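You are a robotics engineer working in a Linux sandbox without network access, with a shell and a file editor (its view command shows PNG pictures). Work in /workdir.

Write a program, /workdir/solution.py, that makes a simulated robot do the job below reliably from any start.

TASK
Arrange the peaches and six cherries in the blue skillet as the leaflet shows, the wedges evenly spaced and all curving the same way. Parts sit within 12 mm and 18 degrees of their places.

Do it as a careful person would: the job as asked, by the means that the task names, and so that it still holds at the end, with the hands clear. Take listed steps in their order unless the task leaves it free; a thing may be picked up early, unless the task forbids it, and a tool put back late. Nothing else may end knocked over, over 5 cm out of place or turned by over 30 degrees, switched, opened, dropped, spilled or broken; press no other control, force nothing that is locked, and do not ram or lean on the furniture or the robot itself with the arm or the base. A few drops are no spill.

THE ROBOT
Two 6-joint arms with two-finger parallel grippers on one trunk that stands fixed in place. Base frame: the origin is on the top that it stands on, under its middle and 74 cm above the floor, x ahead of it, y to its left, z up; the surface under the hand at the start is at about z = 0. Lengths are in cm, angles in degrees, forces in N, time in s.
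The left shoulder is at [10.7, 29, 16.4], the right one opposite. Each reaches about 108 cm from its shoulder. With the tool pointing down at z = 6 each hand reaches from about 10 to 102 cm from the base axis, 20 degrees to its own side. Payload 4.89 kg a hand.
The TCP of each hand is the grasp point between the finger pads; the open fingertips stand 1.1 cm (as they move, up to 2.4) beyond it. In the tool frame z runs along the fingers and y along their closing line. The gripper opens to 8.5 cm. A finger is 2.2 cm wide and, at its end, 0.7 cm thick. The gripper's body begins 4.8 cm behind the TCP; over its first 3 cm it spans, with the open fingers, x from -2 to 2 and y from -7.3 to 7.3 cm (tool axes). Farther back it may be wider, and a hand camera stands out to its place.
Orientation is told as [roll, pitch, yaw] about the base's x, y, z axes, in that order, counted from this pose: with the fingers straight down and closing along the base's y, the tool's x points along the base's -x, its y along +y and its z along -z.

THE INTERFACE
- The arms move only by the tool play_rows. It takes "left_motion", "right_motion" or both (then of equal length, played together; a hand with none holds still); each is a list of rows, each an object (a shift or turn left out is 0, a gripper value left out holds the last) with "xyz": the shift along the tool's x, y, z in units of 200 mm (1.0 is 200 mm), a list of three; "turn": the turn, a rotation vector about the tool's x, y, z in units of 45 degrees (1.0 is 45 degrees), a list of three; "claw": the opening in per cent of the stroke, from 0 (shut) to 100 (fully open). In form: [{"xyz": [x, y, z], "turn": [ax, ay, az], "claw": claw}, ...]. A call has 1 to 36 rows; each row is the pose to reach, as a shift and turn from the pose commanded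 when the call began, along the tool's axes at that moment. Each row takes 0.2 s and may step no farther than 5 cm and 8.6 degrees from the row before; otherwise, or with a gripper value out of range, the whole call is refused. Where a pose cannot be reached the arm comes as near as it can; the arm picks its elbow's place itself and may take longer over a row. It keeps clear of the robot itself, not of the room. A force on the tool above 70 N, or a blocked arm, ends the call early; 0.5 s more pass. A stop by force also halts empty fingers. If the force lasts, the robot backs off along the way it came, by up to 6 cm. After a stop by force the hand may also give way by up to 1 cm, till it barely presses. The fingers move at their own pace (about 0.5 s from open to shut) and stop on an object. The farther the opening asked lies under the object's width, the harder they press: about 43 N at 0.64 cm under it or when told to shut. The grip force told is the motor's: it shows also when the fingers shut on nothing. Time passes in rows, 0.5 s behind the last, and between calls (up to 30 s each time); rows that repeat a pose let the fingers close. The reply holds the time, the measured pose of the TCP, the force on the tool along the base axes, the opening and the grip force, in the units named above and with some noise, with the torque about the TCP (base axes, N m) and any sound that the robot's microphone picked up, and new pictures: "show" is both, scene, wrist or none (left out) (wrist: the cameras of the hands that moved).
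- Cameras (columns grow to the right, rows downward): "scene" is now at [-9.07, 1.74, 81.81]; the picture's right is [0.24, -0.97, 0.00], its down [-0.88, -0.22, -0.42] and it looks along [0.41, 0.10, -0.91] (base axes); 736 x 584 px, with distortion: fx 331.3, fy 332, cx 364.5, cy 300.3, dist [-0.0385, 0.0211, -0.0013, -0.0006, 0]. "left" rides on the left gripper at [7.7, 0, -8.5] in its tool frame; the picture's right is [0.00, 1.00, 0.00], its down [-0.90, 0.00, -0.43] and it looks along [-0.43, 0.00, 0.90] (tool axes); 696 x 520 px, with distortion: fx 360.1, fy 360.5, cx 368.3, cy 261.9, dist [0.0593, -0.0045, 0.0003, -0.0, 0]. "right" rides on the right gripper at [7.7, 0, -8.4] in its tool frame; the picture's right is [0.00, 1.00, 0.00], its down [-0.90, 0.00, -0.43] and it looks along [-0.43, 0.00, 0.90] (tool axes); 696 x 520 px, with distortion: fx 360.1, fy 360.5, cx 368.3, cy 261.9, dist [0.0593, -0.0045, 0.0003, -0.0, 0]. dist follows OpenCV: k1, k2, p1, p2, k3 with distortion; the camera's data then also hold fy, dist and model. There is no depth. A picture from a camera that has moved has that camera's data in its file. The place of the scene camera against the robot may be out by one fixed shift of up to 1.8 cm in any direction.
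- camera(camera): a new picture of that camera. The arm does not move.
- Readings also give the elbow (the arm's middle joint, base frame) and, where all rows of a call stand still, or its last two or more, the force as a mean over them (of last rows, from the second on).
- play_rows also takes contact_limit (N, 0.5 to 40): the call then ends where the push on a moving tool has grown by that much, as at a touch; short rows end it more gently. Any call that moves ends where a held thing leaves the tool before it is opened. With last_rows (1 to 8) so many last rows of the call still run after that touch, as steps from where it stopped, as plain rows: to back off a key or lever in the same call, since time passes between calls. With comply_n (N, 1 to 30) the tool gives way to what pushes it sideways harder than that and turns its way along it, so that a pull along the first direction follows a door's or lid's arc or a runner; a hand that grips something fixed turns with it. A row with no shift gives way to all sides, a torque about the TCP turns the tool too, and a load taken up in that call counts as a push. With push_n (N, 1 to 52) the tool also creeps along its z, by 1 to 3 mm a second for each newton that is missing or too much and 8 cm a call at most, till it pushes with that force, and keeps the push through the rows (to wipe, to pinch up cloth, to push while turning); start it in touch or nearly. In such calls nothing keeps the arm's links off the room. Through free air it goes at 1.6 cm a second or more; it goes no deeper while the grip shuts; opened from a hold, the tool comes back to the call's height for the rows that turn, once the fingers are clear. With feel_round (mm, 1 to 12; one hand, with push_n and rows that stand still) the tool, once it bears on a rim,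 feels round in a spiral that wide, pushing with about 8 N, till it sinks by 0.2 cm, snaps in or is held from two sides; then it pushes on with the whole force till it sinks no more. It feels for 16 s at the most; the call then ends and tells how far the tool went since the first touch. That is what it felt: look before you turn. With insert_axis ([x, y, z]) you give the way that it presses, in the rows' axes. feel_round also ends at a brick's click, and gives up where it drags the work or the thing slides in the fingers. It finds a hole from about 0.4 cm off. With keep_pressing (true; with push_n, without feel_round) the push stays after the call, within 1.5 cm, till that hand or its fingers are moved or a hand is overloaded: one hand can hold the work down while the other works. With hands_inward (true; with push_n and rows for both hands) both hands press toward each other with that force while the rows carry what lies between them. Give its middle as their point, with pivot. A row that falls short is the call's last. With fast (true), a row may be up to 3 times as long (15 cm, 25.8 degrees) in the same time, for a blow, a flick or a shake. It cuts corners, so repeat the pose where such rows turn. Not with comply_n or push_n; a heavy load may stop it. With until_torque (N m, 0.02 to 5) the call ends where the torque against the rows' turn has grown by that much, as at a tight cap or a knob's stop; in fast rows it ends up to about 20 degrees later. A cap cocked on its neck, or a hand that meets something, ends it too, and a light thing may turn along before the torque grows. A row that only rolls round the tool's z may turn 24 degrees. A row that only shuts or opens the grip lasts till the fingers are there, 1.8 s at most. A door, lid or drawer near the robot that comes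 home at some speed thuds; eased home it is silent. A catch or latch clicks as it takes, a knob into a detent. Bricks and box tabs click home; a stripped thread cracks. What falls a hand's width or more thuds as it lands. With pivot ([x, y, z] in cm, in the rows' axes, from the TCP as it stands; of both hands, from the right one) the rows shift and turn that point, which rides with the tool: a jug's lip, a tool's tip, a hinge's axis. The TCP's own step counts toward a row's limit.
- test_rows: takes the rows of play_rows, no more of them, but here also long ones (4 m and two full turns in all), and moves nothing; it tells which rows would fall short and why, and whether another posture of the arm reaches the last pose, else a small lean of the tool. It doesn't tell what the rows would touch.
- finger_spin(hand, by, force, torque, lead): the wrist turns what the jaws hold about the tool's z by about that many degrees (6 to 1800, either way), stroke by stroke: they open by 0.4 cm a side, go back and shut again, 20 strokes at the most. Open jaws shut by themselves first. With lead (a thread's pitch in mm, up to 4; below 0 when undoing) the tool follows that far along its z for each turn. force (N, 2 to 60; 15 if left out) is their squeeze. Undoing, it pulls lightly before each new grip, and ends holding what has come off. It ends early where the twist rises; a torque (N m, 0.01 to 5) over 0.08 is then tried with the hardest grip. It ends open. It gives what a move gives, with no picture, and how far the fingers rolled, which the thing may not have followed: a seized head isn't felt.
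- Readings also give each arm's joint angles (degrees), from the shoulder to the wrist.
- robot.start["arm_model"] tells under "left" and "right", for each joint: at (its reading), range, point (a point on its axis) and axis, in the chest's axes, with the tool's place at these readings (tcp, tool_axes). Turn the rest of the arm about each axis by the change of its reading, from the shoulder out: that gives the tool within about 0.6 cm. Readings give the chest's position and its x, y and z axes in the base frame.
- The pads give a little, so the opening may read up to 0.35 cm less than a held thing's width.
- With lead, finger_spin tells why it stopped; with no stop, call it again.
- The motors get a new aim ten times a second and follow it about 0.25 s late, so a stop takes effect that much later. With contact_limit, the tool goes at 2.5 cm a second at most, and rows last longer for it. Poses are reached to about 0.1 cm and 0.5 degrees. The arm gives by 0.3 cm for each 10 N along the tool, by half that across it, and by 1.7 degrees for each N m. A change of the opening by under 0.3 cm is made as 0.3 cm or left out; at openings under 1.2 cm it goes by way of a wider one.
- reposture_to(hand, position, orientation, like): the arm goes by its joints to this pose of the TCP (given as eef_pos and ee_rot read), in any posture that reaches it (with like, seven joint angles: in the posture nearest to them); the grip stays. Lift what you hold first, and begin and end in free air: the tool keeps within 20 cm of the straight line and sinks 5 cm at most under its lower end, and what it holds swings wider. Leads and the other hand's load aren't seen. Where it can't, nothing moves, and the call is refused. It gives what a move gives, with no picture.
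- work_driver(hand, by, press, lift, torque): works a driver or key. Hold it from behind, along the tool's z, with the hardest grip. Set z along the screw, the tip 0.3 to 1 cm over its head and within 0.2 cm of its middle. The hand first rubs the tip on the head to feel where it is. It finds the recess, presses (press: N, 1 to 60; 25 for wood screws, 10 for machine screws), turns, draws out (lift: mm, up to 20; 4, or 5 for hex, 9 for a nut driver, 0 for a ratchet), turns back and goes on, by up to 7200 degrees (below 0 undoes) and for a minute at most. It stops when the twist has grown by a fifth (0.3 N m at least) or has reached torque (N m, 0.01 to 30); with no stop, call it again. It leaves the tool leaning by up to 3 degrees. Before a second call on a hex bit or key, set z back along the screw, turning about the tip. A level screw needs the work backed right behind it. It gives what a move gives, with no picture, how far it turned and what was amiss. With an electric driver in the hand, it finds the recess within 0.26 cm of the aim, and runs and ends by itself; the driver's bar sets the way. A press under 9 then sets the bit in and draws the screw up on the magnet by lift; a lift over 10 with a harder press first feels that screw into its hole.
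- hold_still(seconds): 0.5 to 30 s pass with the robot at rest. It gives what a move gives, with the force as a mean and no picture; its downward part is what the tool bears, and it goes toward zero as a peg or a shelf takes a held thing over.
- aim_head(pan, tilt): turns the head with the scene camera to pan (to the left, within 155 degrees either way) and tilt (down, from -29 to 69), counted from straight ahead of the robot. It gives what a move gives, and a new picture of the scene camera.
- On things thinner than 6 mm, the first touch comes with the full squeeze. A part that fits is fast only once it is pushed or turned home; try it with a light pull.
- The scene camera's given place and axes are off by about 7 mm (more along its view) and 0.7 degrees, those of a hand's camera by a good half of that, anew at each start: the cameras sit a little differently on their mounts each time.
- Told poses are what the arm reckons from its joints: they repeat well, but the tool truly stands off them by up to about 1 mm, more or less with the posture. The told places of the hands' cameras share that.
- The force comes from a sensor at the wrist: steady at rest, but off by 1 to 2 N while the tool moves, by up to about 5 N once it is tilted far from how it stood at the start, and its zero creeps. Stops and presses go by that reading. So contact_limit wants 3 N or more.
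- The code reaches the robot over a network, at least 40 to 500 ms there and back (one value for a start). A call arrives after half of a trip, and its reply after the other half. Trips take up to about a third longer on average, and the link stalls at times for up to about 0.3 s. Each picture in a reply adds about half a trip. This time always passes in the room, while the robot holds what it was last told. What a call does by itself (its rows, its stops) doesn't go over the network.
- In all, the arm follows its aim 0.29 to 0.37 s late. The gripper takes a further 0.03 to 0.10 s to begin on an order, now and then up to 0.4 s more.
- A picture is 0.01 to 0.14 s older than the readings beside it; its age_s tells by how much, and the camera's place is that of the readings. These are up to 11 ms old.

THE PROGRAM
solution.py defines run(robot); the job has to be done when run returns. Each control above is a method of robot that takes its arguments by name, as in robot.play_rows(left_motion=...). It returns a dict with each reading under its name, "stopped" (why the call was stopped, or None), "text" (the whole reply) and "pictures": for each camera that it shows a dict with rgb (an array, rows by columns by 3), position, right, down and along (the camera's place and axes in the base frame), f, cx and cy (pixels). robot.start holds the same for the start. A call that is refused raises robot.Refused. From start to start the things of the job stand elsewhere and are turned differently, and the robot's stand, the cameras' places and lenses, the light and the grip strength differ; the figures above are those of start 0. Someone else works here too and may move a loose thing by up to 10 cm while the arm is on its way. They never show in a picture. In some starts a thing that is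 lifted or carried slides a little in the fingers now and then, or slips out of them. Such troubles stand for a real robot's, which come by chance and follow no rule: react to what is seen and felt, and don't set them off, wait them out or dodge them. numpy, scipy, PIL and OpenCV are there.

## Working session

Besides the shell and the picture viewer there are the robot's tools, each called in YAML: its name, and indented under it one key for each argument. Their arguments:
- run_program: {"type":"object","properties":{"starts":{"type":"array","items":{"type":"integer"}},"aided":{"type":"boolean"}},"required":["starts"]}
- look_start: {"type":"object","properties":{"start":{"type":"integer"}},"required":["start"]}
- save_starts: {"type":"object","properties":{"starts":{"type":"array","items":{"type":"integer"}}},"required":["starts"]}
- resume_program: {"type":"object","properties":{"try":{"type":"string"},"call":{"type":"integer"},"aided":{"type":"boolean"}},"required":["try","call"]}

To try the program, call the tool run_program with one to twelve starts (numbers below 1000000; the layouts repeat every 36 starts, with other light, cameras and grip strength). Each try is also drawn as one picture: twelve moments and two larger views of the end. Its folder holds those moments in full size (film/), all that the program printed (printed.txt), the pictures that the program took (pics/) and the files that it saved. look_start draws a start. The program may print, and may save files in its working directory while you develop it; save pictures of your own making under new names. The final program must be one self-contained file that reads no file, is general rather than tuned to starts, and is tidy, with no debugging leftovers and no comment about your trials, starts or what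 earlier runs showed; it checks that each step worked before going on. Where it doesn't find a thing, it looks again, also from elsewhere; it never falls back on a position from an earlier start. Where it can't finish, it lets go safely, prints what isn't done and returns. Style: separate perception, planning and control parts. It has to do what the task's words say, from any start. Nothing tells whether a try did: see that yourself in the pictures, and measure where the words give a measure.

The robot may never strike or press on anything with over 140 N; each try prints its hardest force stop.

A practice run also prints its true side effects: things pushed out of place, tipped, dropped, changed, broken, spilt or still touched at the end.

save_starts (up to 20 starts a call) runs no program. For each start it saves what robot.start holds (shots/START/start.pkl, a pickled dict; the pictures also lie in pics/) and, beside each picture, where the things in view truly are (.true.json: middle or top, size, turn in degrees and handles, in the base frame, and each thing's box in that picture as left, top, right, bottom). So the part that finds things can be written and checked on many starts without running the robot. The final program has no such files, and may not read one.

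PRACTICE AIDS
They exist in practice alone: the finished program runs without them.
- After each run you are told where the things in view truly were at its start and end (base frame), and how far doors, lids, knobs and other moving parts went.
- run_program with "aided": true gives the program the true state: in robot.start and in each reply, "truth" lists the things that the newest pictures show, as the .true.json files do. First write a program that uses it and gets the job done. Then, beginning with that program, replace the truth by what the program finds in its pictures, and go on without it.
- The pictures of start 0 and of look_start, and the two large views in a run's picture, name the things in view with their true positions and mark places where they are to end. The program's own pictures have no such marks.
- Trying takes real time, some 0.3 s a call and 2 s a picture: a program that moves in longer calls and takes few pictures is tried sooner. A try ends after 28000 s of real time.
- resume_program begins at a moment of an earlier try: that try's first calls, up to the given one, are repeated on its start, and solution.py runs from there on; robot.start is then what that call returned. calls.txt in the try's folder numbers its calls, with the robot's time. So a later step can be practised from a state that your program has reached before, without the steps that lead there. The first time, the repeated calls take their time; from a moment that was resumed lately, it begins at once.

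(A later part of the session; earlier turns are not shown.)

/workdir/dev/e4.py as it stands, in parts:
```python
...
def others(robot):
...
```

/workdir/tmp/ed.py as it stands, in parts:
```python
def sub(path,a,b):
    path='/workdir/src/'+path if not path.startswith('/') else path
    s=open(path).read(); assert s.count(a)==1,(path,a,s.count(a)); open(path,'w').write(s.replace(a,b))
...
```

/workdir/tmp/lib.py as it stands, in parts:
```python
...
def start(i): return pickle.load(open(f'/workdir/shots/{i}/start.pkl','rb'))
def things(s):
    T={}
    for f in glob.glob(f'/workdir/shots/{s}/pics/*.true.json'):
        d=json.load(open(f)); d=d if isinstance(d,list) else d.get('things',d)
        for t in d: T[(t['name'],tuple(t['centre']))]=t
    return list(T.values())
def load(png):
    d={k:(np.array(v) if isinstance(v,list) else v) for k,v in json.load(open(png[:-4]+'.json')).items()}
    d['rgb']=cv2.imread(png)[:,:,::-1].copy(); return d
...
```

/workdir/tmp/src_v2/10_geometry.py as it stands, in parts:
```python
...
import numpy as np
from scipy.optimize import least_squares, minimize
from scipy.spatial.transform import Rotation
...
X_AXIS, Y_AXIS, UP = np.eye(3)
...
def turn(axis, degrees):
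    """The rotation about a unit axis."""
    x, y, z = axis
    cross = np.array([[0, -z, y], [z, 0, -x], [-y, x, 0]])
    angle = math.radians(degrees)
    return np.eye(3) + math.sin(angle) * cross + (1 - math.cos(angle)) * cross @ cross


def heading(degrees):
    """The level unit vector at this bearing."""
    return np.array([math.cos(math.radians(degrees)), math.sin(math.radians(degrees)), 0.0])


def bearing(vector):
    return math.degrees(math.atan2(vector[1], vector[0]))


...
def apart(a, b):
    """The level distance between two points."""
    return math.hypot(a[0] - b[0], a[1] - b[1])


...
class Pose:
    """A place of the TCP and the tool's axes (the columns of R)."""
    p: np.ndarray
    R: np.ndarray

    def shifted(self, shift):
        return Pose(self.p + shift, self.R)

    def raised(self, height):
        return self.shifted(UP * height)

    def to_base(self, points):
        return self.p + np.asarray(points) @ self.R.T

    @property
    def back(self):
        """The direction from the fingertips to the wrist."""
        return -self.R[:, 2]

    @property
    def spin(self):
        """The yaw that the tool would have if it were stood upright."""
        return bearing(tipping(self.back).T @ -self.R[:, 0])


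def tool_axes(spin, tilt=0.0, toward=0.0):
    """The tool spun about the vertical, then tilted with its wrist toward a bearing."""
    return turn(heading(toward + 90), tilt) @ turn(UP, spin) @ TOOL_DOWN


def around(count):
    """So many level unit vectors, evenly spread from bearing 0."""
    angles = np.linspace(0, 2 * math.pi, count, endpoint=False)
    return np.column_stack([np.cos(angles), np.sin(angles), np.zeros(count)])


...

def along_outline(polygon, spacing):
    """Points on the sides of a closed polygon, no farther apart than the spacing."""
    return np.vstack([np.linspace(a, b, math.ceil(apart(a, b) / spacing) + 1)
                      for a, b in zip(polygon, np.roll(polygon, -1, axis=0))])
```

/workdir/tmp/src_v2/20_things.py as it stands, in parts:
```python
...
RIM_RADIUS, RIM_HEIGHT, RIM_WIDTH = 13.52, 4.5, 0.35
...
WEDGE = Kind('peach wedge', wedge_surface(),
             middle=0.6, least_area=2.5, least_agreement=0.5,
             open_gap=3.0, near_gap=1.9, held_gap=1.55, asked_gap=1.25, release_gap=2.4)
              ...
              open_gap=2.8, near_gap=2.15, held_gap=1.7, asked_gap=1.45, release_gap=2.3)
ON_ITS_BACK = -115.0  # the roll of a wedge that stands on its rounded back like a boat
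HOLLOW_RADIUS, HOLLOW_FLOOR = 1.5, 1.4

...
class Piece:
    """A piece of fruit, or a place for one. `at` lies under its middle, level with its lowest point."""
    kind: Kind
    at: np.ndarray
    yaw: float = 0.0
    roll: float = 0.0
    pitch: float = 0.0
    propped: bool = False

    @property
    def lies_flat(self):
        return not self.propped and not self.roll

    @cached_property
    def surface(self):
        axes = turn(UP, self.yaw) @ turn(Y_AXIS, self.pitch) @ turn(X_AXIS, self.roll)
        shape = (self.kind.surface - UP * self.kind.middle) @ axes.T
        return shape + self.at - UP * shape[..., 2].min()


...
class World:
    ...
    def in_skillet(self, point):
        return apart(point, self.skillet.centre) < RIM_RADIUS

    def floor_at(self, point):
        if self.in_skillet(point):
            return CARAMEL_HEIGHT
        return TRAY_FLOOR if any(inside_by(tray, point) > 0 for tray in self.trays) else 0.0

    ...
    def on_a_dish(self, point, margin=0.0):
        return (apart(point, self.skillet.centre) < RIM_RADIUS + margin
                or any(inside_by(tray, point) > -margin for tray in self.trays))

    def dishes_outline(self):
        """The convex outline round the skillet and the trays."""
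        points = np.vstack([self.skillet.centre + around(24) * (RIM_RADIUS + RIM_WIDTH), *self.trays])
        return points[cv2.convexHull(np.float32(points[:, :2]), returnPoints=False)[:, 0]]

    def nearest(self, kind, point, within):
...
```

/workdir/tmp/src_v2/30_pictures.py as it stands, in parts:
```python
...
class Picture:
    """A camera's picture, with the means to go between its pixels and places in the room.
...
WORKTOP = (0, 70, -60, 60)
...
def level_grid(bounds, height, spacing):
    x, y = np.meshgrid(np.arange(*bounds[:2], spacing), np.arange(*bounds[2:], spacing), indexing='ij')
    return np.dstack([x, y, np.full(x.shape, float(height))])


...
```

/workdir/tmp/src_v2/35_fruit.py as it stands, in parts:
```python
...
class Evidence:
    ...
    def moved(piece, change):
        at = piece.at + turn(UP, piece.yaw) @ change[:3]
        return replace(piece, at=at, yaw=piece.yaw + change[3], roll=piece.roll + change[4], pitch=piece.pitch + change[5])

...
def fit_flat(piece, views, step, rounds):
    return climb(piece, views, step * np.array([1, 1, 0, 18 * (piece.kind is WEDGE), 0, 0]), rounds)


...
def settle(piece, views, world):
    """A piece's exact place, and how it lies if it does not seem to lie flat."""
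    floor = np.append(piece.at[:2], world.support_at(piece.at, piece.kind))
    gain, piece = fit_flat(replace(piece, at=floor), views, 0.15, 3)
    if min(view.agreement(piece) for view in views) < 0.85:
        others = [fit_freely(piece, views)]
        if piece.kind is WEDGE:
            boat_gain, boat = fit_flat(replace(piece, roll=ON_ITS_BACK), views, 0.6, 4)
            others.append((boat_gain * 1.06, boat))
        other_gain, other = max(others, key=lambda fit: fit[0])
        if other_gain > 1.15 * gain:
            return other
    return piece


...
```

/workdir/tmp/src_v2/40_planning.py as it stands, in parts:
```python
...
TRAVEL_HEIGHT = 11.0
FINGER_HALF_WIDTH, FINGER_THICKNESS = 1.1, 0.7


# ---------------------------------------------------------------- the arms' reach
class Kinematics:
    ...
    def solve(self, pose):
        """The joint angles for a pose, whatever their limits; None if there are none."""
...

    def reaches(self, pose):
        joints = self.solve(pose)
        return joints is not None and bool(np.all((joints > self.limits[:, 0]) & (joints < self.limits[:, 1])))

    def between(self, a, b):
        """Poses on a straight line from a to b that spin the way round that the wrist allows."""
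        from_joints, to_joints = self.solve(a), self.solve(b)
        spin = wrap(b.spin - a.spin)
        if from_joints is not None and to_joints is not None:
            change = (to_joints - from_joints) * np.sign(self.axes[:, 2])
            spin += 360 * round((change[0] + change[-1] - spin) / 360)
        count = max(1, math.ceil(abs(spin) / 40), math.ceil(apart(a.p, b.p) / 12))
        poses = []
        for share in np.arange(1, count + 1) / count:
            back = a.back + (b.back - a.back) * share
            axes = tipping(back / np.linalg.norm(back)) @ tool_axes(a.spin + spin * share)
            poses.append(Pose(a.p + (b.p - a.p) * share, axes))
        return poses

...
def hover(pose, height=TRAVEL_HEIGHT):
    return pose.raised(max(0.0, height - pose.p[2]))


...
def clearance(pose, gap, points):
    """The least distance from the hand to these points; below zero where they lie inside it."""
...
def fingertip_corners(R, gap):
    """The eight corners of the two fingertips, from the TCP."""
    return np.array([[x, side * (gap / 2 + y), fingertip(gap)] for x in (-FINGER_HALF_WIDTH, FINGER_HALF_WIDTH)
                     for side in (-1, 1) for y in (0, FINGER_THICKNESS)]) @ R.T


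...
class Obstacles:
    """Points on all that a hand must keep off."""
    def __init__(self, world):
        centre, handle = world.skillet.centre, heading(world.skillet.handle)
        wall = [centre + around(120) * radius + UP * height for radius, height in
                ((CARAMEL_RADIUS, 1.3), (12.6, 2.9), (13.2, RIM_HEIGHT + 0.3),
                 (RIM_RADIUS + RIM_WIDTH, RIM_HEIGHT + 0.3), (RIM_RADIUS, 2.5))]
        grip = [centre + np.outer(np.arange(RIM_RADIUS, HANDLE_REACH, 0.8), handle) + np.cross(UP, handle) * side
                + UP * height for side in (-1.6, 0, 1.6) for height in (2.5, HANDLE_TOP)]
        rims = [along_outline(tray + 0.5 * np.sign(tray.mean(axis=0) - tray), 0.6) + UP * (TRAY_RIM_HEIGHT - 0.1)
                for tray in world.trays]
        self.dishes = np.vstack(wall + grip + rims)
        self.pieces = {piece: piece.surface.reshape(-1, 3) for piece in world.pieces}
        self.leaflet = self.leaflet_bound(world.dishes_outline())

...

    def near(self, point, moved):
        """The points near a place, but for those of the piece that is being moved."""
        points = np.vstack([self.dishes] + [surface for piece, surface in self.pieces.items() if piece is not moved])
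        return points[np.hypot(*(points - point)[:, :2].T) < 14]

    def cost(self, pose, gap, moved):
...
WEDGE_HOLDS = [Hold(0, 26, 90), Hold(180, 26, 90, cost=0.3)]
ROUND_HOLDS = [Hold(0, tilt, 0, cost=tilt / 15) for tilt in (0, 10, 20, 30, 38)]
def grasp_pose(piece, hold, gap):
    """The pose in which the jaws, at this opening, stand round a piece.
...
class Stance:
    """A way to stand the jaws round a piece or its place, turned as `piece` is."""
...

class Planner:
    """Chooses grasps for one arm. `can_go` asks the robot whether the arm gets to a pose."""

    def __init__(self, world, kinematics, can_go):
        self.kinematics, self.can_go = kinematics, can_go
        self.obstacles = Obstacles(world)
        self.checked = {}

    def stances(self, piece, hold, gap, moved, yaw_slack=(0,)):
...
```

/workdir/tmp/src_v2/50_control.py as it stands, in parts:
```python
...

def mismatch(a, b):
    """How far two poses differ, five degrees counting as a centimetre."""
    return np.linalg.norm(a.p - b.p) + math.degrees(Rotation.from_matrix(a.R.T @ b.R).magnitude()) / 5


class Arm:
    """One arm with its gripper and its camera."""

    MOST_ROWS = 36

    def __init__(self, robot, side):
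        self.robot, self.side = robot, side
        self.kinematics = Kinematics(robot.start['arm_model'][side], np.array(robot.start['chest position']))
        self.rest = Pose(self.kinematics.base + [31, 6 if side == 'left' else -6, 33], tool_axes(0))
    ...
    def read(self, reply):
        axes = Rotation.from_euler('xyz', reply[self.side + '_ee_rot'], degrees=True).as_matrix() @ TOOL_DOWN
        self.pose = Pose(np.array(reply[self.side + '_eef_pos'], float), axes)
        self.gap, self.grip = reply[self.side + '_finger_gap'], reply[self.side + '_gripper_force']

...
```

```bash
cd /workdir && python3 - <<'EOF'
exec(open('tmp/ed.py').read())
sub('10_geometry.py','from scipy.optimize import least_squares, minimize','from scipy.optimize import least_squares')
sub('10_geometry.py','''def along_outline(polygon, spacing):''','''def convex_outline(points):
    """The corners of the level hull of these points, counterclockwise."""
    return points[cv2.convexHull(np.float32(points[:, :2]), returnPoints=False)[:, 0]] * [1, 1, 0]


def outward_normals(outline):
    sides = np.roll(outline, -1, axis=0) - outline
    return np.cross(sides, UP) / np.linalg.norm(sides, axis=1)[:, None]


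def along_outline(polygon, spacing):''')
sub('10_geometry.py','''def tool_axes(spin''','''def mismatch(a, b):
    """How far two poses differ, five degrees counting as a centimetre."""
    return np.linalg.norm(a.p - b.p) + math.degrees(Rotation.from_matrix(a.R.T @ b.R).magnitude()) / 5


def tool_axes(spin''')
between('50_control.py','def mismatch(a, b):','class Arm:','')
sub('20_things.py','''        points = np.vstack([self.skillet.centre + around(24) * (RIM_RADIUS + RIM_WIDTH), *self.trays])
        return points[cv2.convexHull(np.float32(points[:, :2]), returnPoints=False)[:, 0]]
''','''        return convex_outline(np.vstack([self.skillet.centre + around(24) * (RIM_RADIUS + RIM_WIDTH), *self.trays]))
''')
sub('20_things.py','''ON_ITS_BACK = -115.0  # the roll of a wedge that stands on its rounded back like a boat
''','''BOAT_ROLLS = -115.0, -85.0  # a wedge can rest on its rounded back like a boat, upright or heeling
''')
sub('20_things.py','''    @cached_property
    def surface(self):''','''    @property
    def is_boat(self):
        return not self.propped and self.roll in BOAT_ROLLS

    @property
    def points(self):
        return self.surface.reshape(-1, 3)

    @cached_property
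    def surface(self):''')
sub('35_fruit.py','''        if piece.kind is WEDGE:
            boat_gain, boat = fit_flat(replace(piece, roll=ON_ITS_BACK), views, 0.6, 4)
            others.append((boat_gain * 1.06, boat))
''','''        for roll, swing in product(BOAT_ROLLS, (0, 180)) if piece.kind is WEDGE else ():
            boat_gain, boat = fit_flat(replace(piece, yaw=piece.yaw + swing, roll=roll), views, 0.6, 4)
            others.append((boat_gain * 1.06, boat))
''')

sub('40_planning.py','''FINGER_HALF_WIDTH, FINGER_THICKNESS = 1.1, 0.7
''','''FINGER_HALF_WIDTH, FINGER_THICKNESS = 1.1, 0.7
OPEN, SHUT = 8.5, 0.0
''')
between('40_planning.py','    def reaches(self, pose):','    def between(self','''    def leeway(self, pose):
        """About how far the hand is from the end of a joint or from its own shoulder; below zero beyond."""
        joints = self.solve(pose)
        if joints is None:
            return -10.0
        to_ends = np.minimum(joints - self.limits[:, 0], self.limits[:, 1] - joints).min()
        column, shoulder = self.forward(joints)[1][:2]
        housing = np.vstack([np.linspace(column, column + 1.1 * (shoulder - column), 4), self.base + UP * 7])
        return min(to_ends / 2, clearance(pose, WEDGE.open_gap, housing) - 8.0)

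    def leeway_down_to(self, pose):
        return min(self.leeway(pose), self.leeway(hover(pose)))

    def may_reach(self, pose):
        return self.leeway_down_to(pose) > -0.7

''')
sub('40_planning.py','''{piece: piece.surface.reshape(-1, 3) for piece in world.pieces}''','''{piece: piece.points for piece in world.pieces}''')
sub('40_planning.py','''    def near(self, point, moved):
        """The points near a place, but for those of the piece that is being moved."""
        points = np.vstack([self.dishes] + [surface for piece, surface in self.pieces.items() if piece is not moved])
        return points[np.hypot(*(points - point)[:, :2].T) < 14]
''','''    def near(self, point, moved, within=14):
        """The points near a place, but for those of the piece that is being moved."""
        points = np.vstack([self.dishes] + [surface for piece, surface in self.pieces.items() if piece is not moved])
        return points[np.hypot(*(points - point)[:, :2].T) < within]

    def room_for(self, piece, moved):
        """How far a piece would lie from all else, up to 5 cm; below zero where it would overlap something."""
        points, outline = self.near(piece.at, moved, within=8), convex_outline(piece.points)
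        points = points[(points[:, 2] > piece.at[2] + 0.1) & (points[:, 2] < piece.points[:, 2].max() + 0.5)]
        normals = outward_normals(outline)
        return (points @ normals.T - np.sum(outline * normals, axis=1)).max(axis=1).min(initial=5.0)
''')
between('40_planning.py','class Planner:',None,'''def holds_for(piece):
    return WEDGE_HOLDS if piece.kind is WEDGE else ROUND_HOLDS


def either_way(piece):
    """The piece, and a boat also as it is described from its other side."""
    if not piece.is_boat:
        return [piece]
    return [piece, replace(piece, yaw=piece.yaw + 180, roll=2 * BOAT_ROLLS[0] - piece.roll)]


# ---------------------------------------------------------------- strokes with a fingertip

SLIDING_RADIUS = 2.6  # the larger, the less a pushed wedge turns
SCOOP_GAP, SCOOP_TILT, SCOOP_THROW = 5.0, 30, 3.7
SCOOP_PATH = [(-2.0, 1.45), (0.8, 1.45), (-0.7, 1.45), (-0.7, 0.1), (0.9, 0.1), (1.5, 0.5), (2.2, 1.1), (3.0, 1.4)]


@dataclass(eq=False)
class Stroke:
    """The poses that take a fingertip against a piece, and how the piece should lie afterwards."""
    poses: list
    gap: float
    outcome: Piece


@dataclass(eq=False)
class Push:
    """A straight push from a point on a piece's outline, where `inward` points into the piece."""
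    contact: np.ndarray
    inward: np.ndarray
    shift: np.ndarray
    outcome: Piece


def contacts(piece):
    """Points round the foot of a piece, each with the direction into it."""
    outline = convex_outline(piece.points[piece.points[:, 2] < piece.at[2] + 1.2])
    ends = np.cumsum(np.linalg.norm(np.roll(outline, -1, axis=0) - outline, axis=1))
    for distance in (np.arange(14) + 0.5) * ends[-1] / 14:
        side = np.searchsorted(ends, distance)
        inward = -outward_normals(outline)[side]
        yield outline[(side + 1) % len(outline)] + (ends[side] - distance) * np.cross(UP, inward), inward


def ever_longer_pushes(piece, contact, inward, slant):
    """Pushes at a slant to the outline, for as long as the fingertip would not slide off."""
    step, at, turned = 0.5 * heading(bearing(inward) + slant), piece.at, 0.0
    for count in range(1, 9):
        lever = turn(UP, turned) @ (contact - piece.at) * [1, 1, 0] * (piece.kind is WEDGE)
        swing = np.cross(lever, step)[2] / (SLIDING_RADIUS ** 2 + lever @ lever)
        at, turned = at + step - swing * np.cross(UP, lever), turned + math.degrees(swing)
        if abs(turned - slant) > 40:
            return
        if count % 2 == 0:
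            yield Push(contact, inward, step * count, replace(piece, at=at, yaw=piece.yaw + turned))


def push_poses(piece, push, R):
    """The poses of shut fingers, set as R, from just off the contact to the push's end; or None."""
    corners = fingertip_corners(R, SHUT)
    ahead = corners @ push.inward
    leading, lowest = corners[ahead > ahead.max() - 0.2].mean(axis=0), corners[:, 2].min()
    touch = Pose(push.contact + UP * (piece.at[2] + 0.15) - [*leading[:2], lowest], R)
    end = touch.shifted(push.shift)
    if leading[2] - lowest > 0.6 or clearance(touch, SHUT, piece.points) < -0.1 \\
            or clearance(end, SHUT, push.outcome.points) < -0.4:
        return None
    return [touch.shifted(-0.5 * push.inward), touch, end, end.shifted(-0.5 * push.inward)]


def scoop_stroke(boat, spin):
    """The lower finger heels a boat over, gets under its raised edge and rolls it onto a cut face."""
    R, forward = tool_axes(boat.yaw + spin, SCOOP_TILT, boat.yaw + 90), heading(boat.yaw - 90)
    corners = np.array(sorted(fingertip_corners(R, SCOOP_GAP), key=lambda corner: corner[2]))
    pad_edge = np.append(corners[2:4, :2].mean(axis=0), corners[0, 2])
    poses = [Pose(boat.at + forward * distance + UP * height - pad_edge, R) for distance, height in SCOOP_PATH]
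    return Stroke(poses, SCOOP_GAP, Piece(WEDGE, boat.at + SCOOP_THROW * forward, boat.yaw))


# ---------------------------------------------------------------- choices

class Planner:
    """Chooses grasps and strokes for one arm. `can_go` asks the robot whether the arm gets to a pose."""

    def __init__(self, world, kinematics, can_go):
        self.world, self.kinematics, self.can_go = world, kinematics, can_go
        self.obstacles = Obstacles(world)
        self.checked = {}

    def in_reach(self, *poses):
        return all(map(self.kinematics.may_reach, poses)) and all(map(self.can_go, poses))

    def view(self, point, height, spin):
        """An upright pose over a point, spun as near as can be to the spin asked; or None."""
        for lift, change in product((0, 5, 10), sorted(range(-180, 180, 20), key=abs)):
            pose = Pose(np.append(point[:2], height + lift), tool_axes(spin + change))
            if clearance(pose, OPEN, self.obstacles.leaflet) > 0 and self.in_reach(pose):
                return pose
        return None

    # ------------------------------------------------------------ taking and setting down

    def stances(self, piece, hold, gap, moved, yaw_slack=(0,)):
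        """The stances with this hold that fit, the best first. Round fruit may be taken from any side."""
        outward = bearing(piece.at - self.kinematics.base)
        if piece.kind is WEDGE:
            options = [(replace(side, yaw=side.yaw + slack), abs(slack) / 3 + 2 * (side.roll < BOAT_ROLLS[0]))
                       for side in either_way(piece) for slack in yaw_slack]
        else:
            options = [(replace(piece, yaw=outward + spin), abs(spin) / 300) for spin in range(-180, 180, 15)]
        found = []
        for turned, extra in options:
            pose = grasp_pose(turned, hold, gap)
            found.append(Stance(turned, hold, pose, extra + self.obstacles.cost(pose, gap, moved)))
        return sorted((stance for stance in found if stance.cost < math.inf), key=lambda stance: stance.cost)

    def first_in_reach(self, stances):
        return next((stance for stance in stances if self.in_reach(stance.pose)), None)

    def pick_stance(self, piece, hold):
        if (piece, hold) not in self.checked:
            stances = [] if piece.propped else self.stances(piece, hold, piece.kind.open_gap, piece)
            self.checked[piece, hold] = self.first_in_reach(stances)
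        return self.checked[piece, hold]

    def place_stance(self, place, hold, moved):
        if self.obstacles.room_for(place, moved) < -0.1:
            return None
        return self.first_in_reach(self.stances(place, hold, place.kind.release_gap, moved, (0, -3, 3, -6, 6)))

    def order(self, places, unfilled, pieces):
        """The unfilled places, each with the pieces to try for it, in the order to serve them.

        A piece that lies on a place goes there. Next come the places that allow only one hold,
        while there is still a choice of pieces. Places and pieces far from the arm's base go first.
        """
        pieces = sorted(pieces, key=lambda piece: -apart(piece.at, self.kinematics.base))
        ranked = []
        for index in unfilled:
            place = places[index]
            lying_there = [piece for piece in pieces if apart(piece.at, place.at) < 2.5]
            costs = [stance.cost if self.kinematics.may_reach(stance.pose) else 10 for hold in WEDGE_HOLDS
                     for stance in self.stances(place, hold, WEDGE.release_gap, None)] if place.kind is WEDGE else []
            rank = not lying_there, -round(max(costs, default=0) / 3), -apart(place.at, self.kinematics.base)
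            ranked.append((rank, index, lying_there or pieces))
        return [(index, pieces) for _, index, pieces in sorted(ranked, key=lambda entry: entry[0])]

    def transfer(self, pieces, place):
        """The piece to bring to a place and the stance to take it in; None if none can be brought."""
        for piece in pieces:
            best, least = None, math.inf
            for hold in holds_for(piece):
                pick = hold.cost < least and self.pick_stance(piece, hold)
                put = pick and self.place_stance(place, hold, piece)
                if put and hold.cost + pick.cost + put.cost < least:
                    best, least = (piece, pick), hold.cost + pick.cost + put.cost
            if best:
                return best
        return None

    def free_spots(self, piece):
        """The roomiest spots on the trays; for a boat, which needs much room, also in the skillet."""
        grid = level_grid(WORKTOP, 0, 1.5).reshape(-1, 3)
        rooms = []
        for spot in grid:
            if self.world.on_a_dish(spot, -3.5) and (piece.is_boat or not self.world.in_skillet(spot)):
                nearest = min((apart(point, spot) for point in self.obstacles.near(spot, piece, 6)), default=6)
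                rooms.append((nearest - apart(spot, piece.at) / 30, spot + UP * self.world.floor_at(spot)))
        return [spot for _, spot in sorted(rooms, key=lambda room: -room[0]) if self.kinematics.leeway(
            Pose(spot + UP * 3, tool_axes(0, 20, bearing(spot - self.kinematics.base)))) > 0][:40]

    def parking(self, piece):
        """The stances to take a piece and to set it down where it has room; or None."""
        picks = [pick for hold in holds_for(piece) if (pick := self.pick_stance(piece, hold))]
        if not picks:
            return None
        pick = min(picks, key=lambda pick: pick.cost + pick.hold.cost)
        swings = sorted(range(-180, 180, 30), key=abs) if piece.kind is WEDGE else (0,)
        for spot, swing in product(self.free_spots(piece), swings):
            place = replace(pick.piece, at=spot, yaw=pick.piece.yaw + swing)
            if self.obstacles.room_for(place, piece) > 0.5 and self.shortfall(place, piece) < 0.7:
                stances = self.stances(place, pick.hold, piece.kind.open_gap, piece)
                put = self.first_in_reach([stance for stance in stances if stance.piece.roll == place.roll
                                           and (piece.kind is not WEDGE or stance.piece.yaw == place.yaw)])
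                if put and (not piece.is_boat or self.scoop(place, piece, spare=0.8)):
                    return pick, put
        return None

    # ------------------------------------------------------------ pushing

    def scoop(self, boat, moved, spare=-0.3):
        """The stroke that lays a boat flat, if there is room for it; or None."""
        options = []
        for side, spin in product(either_way(boat), (0, 180)):
            stroke = scoop_stroke(side, spin)
            halfway = replace(side, at=(side.at + stroke.outcome.at) / 2)
            room = min(self.obstacles.room_for(piece, moved) for piece in (halfway, stroke.outcome))
            cost = max(self.obstacles.cost(pose, stroke.gap, moved) for pose in stroke.poses)
            if room > spare and cost < 2.5:
                options.append((cost + self.shortfall(stroke.outcome, moved) + (side.roll < BOAT_ROLLS[0]), stroke))
        strokes = [stroke for _, stroke in sorted(options, key=lambda option: option[0])]
        return next((stroke for stroke in strokes if self.in_reach(stroke.poses[0], stroke.poses[-1])), None)

    def shortfall(self, piece, moved):
        """How much the best grasp of a piece lacks in reach and in room, were the piece to lie flat."""
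        flat = Piece(piece.kind, np.append(piece.at[:2], self.world.floor_at(piece.at)), piece.yaw)
        if piece.kind is WEDGE:
            grasps = [(replace(flat, yaw=side.yaw), hold) for side in either_way(piece) for hold in WEDGE_HOLDS]
        else:
            outward = bearing(piece.at - self.kinematics.base)
            grasps = [(replace(flat, yaw=outward + spin), ROUND_HOLDS[2]) for spin in range(-90, 90, 30)]
        near, gap, lacks = self.obstacles.near(piece.at, moved), piece.kind.open_gap, []
        for turned, hold in grasps:
            pose = grasp_pose(turned, hold, gap)
            lacks.append(2 * max(0.0, 0.4 - clearance(pose, gap, near)) + max(0.0, 0.8 - self.kinematics.leeway_down_to(pose)))
        crowding = max(0.0, 1.5 - self.obstacles.room_for(flat, moved))
        return min(lacks) + crowding * (0.3 if piece.lies_flat else 1.5)

    def push_stroke(self, piece, push):
        """A stroke for a push, with the hand as upright and as clear of things as can be; or None."""
        outward, options = bearing(piece.at - self.kinematics.base), []
        leans = [(0, 0)] + list(product((18, 35), (0, 45, -45, 90, -90, 180)))
        for (tilt, toward), spin in product(leans, range(0, 360, 45 if piece.kind is WEDGE else 90)):
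            poses = push_poses(piece, push, tool_axes(bearing(push.inward) + spin, tilt, outward + toward))
            if poses and self.kinematics.may_reach(poses[0]):
                cost = max(self.obstacles.cost(pose, SHUT, piece) for pose in poses[::2])
                hidden = push.inward @ poses[0].R[:, 0] < -0.5
                options.append((cost + tilt / 30 + 0.7 * hidden + max(0.0, 1 - self.kinematics.leeway(poses[0])), poses))
        options = [poses for cost, poses in sorted(options, key=lambda option: option[0]) if cost < 4]
        poses = next((poses for poses in options[:6] if self.in_reach(*poses[::2])), None)
        return poses and Stroke(poses, SHUT, push.outcome)

    def nudge(self, piece, least_gain):
        """The stroke that does most to make a piece fit to be taken, if it gains so much; or None."""
        enough = self.shortfall(piece, piece) - least_gain
        snug = min(0.1, self.obstacles.room_for(piece, piece) - 0.1)
        options = []
        for (contact, inward), slant in product(contacts(piece), (-30, 0, 30) if piece.kind is WEDGE else (0,)):
            for push in ever_longer_pushes(piece, contact, inward, slant):
                if self.obstacles.room_for(push.outcome, piece) < snug:
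                    break
                shortfall = self.shortfall(push.outcome, piece)
                if shortfall < enough:
                    options.append((shortfall + 0.04 * np.linalg.norm(push.shift), push))
        strokes = (self.push_stroke(piece, push) for _, push in sorted(options, key=lambda option: option[0]))
        return next(filter(None, strokes), None)
''')
EOF
cat > tmp/n1.py <<'EOF'
exec(open('/workdir/tmp/lib.py').read())
def true_world(s):
    T=things(s); sk=[t for t in T if 'skillet' in t['name']]
    return T
def make(s):
    S=start(s); pic=Picture(S['pictures']['scene'])
    W=pickle.load(open('tmp/worlds.pkl','rb'))[s]
    return W
if __name__=='__main__':
    T=things(34); print([(t['name'],t['centre'],t['size'],t['yaw']) for t in T if 'wedge' not in t['name'] and 'cherry' not in t['name']])
EOF
python3 tmp/n1.py; ls tmp/*.pkl; ls shots | wc -l
```

```text
[('peach half', [21.9, -29.4, 1.7], [5.6, 5.6, 2.3], -86.0), ('peach cake leaflet', [59.9, 14.6, 13.3], [42.0, 19.3, 26.5], -89.0)]
tmp/R.pkl
tmp/S.pkl
tmp/S2.pkl
tmp/cal_031_start0_left.pkl
tmp/cal_031_start0_right.pkl
tmp/cal_031_start13_left.pkl
tmp/cal_031_start13_right.pkl
tmp/self.pkl
36
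```

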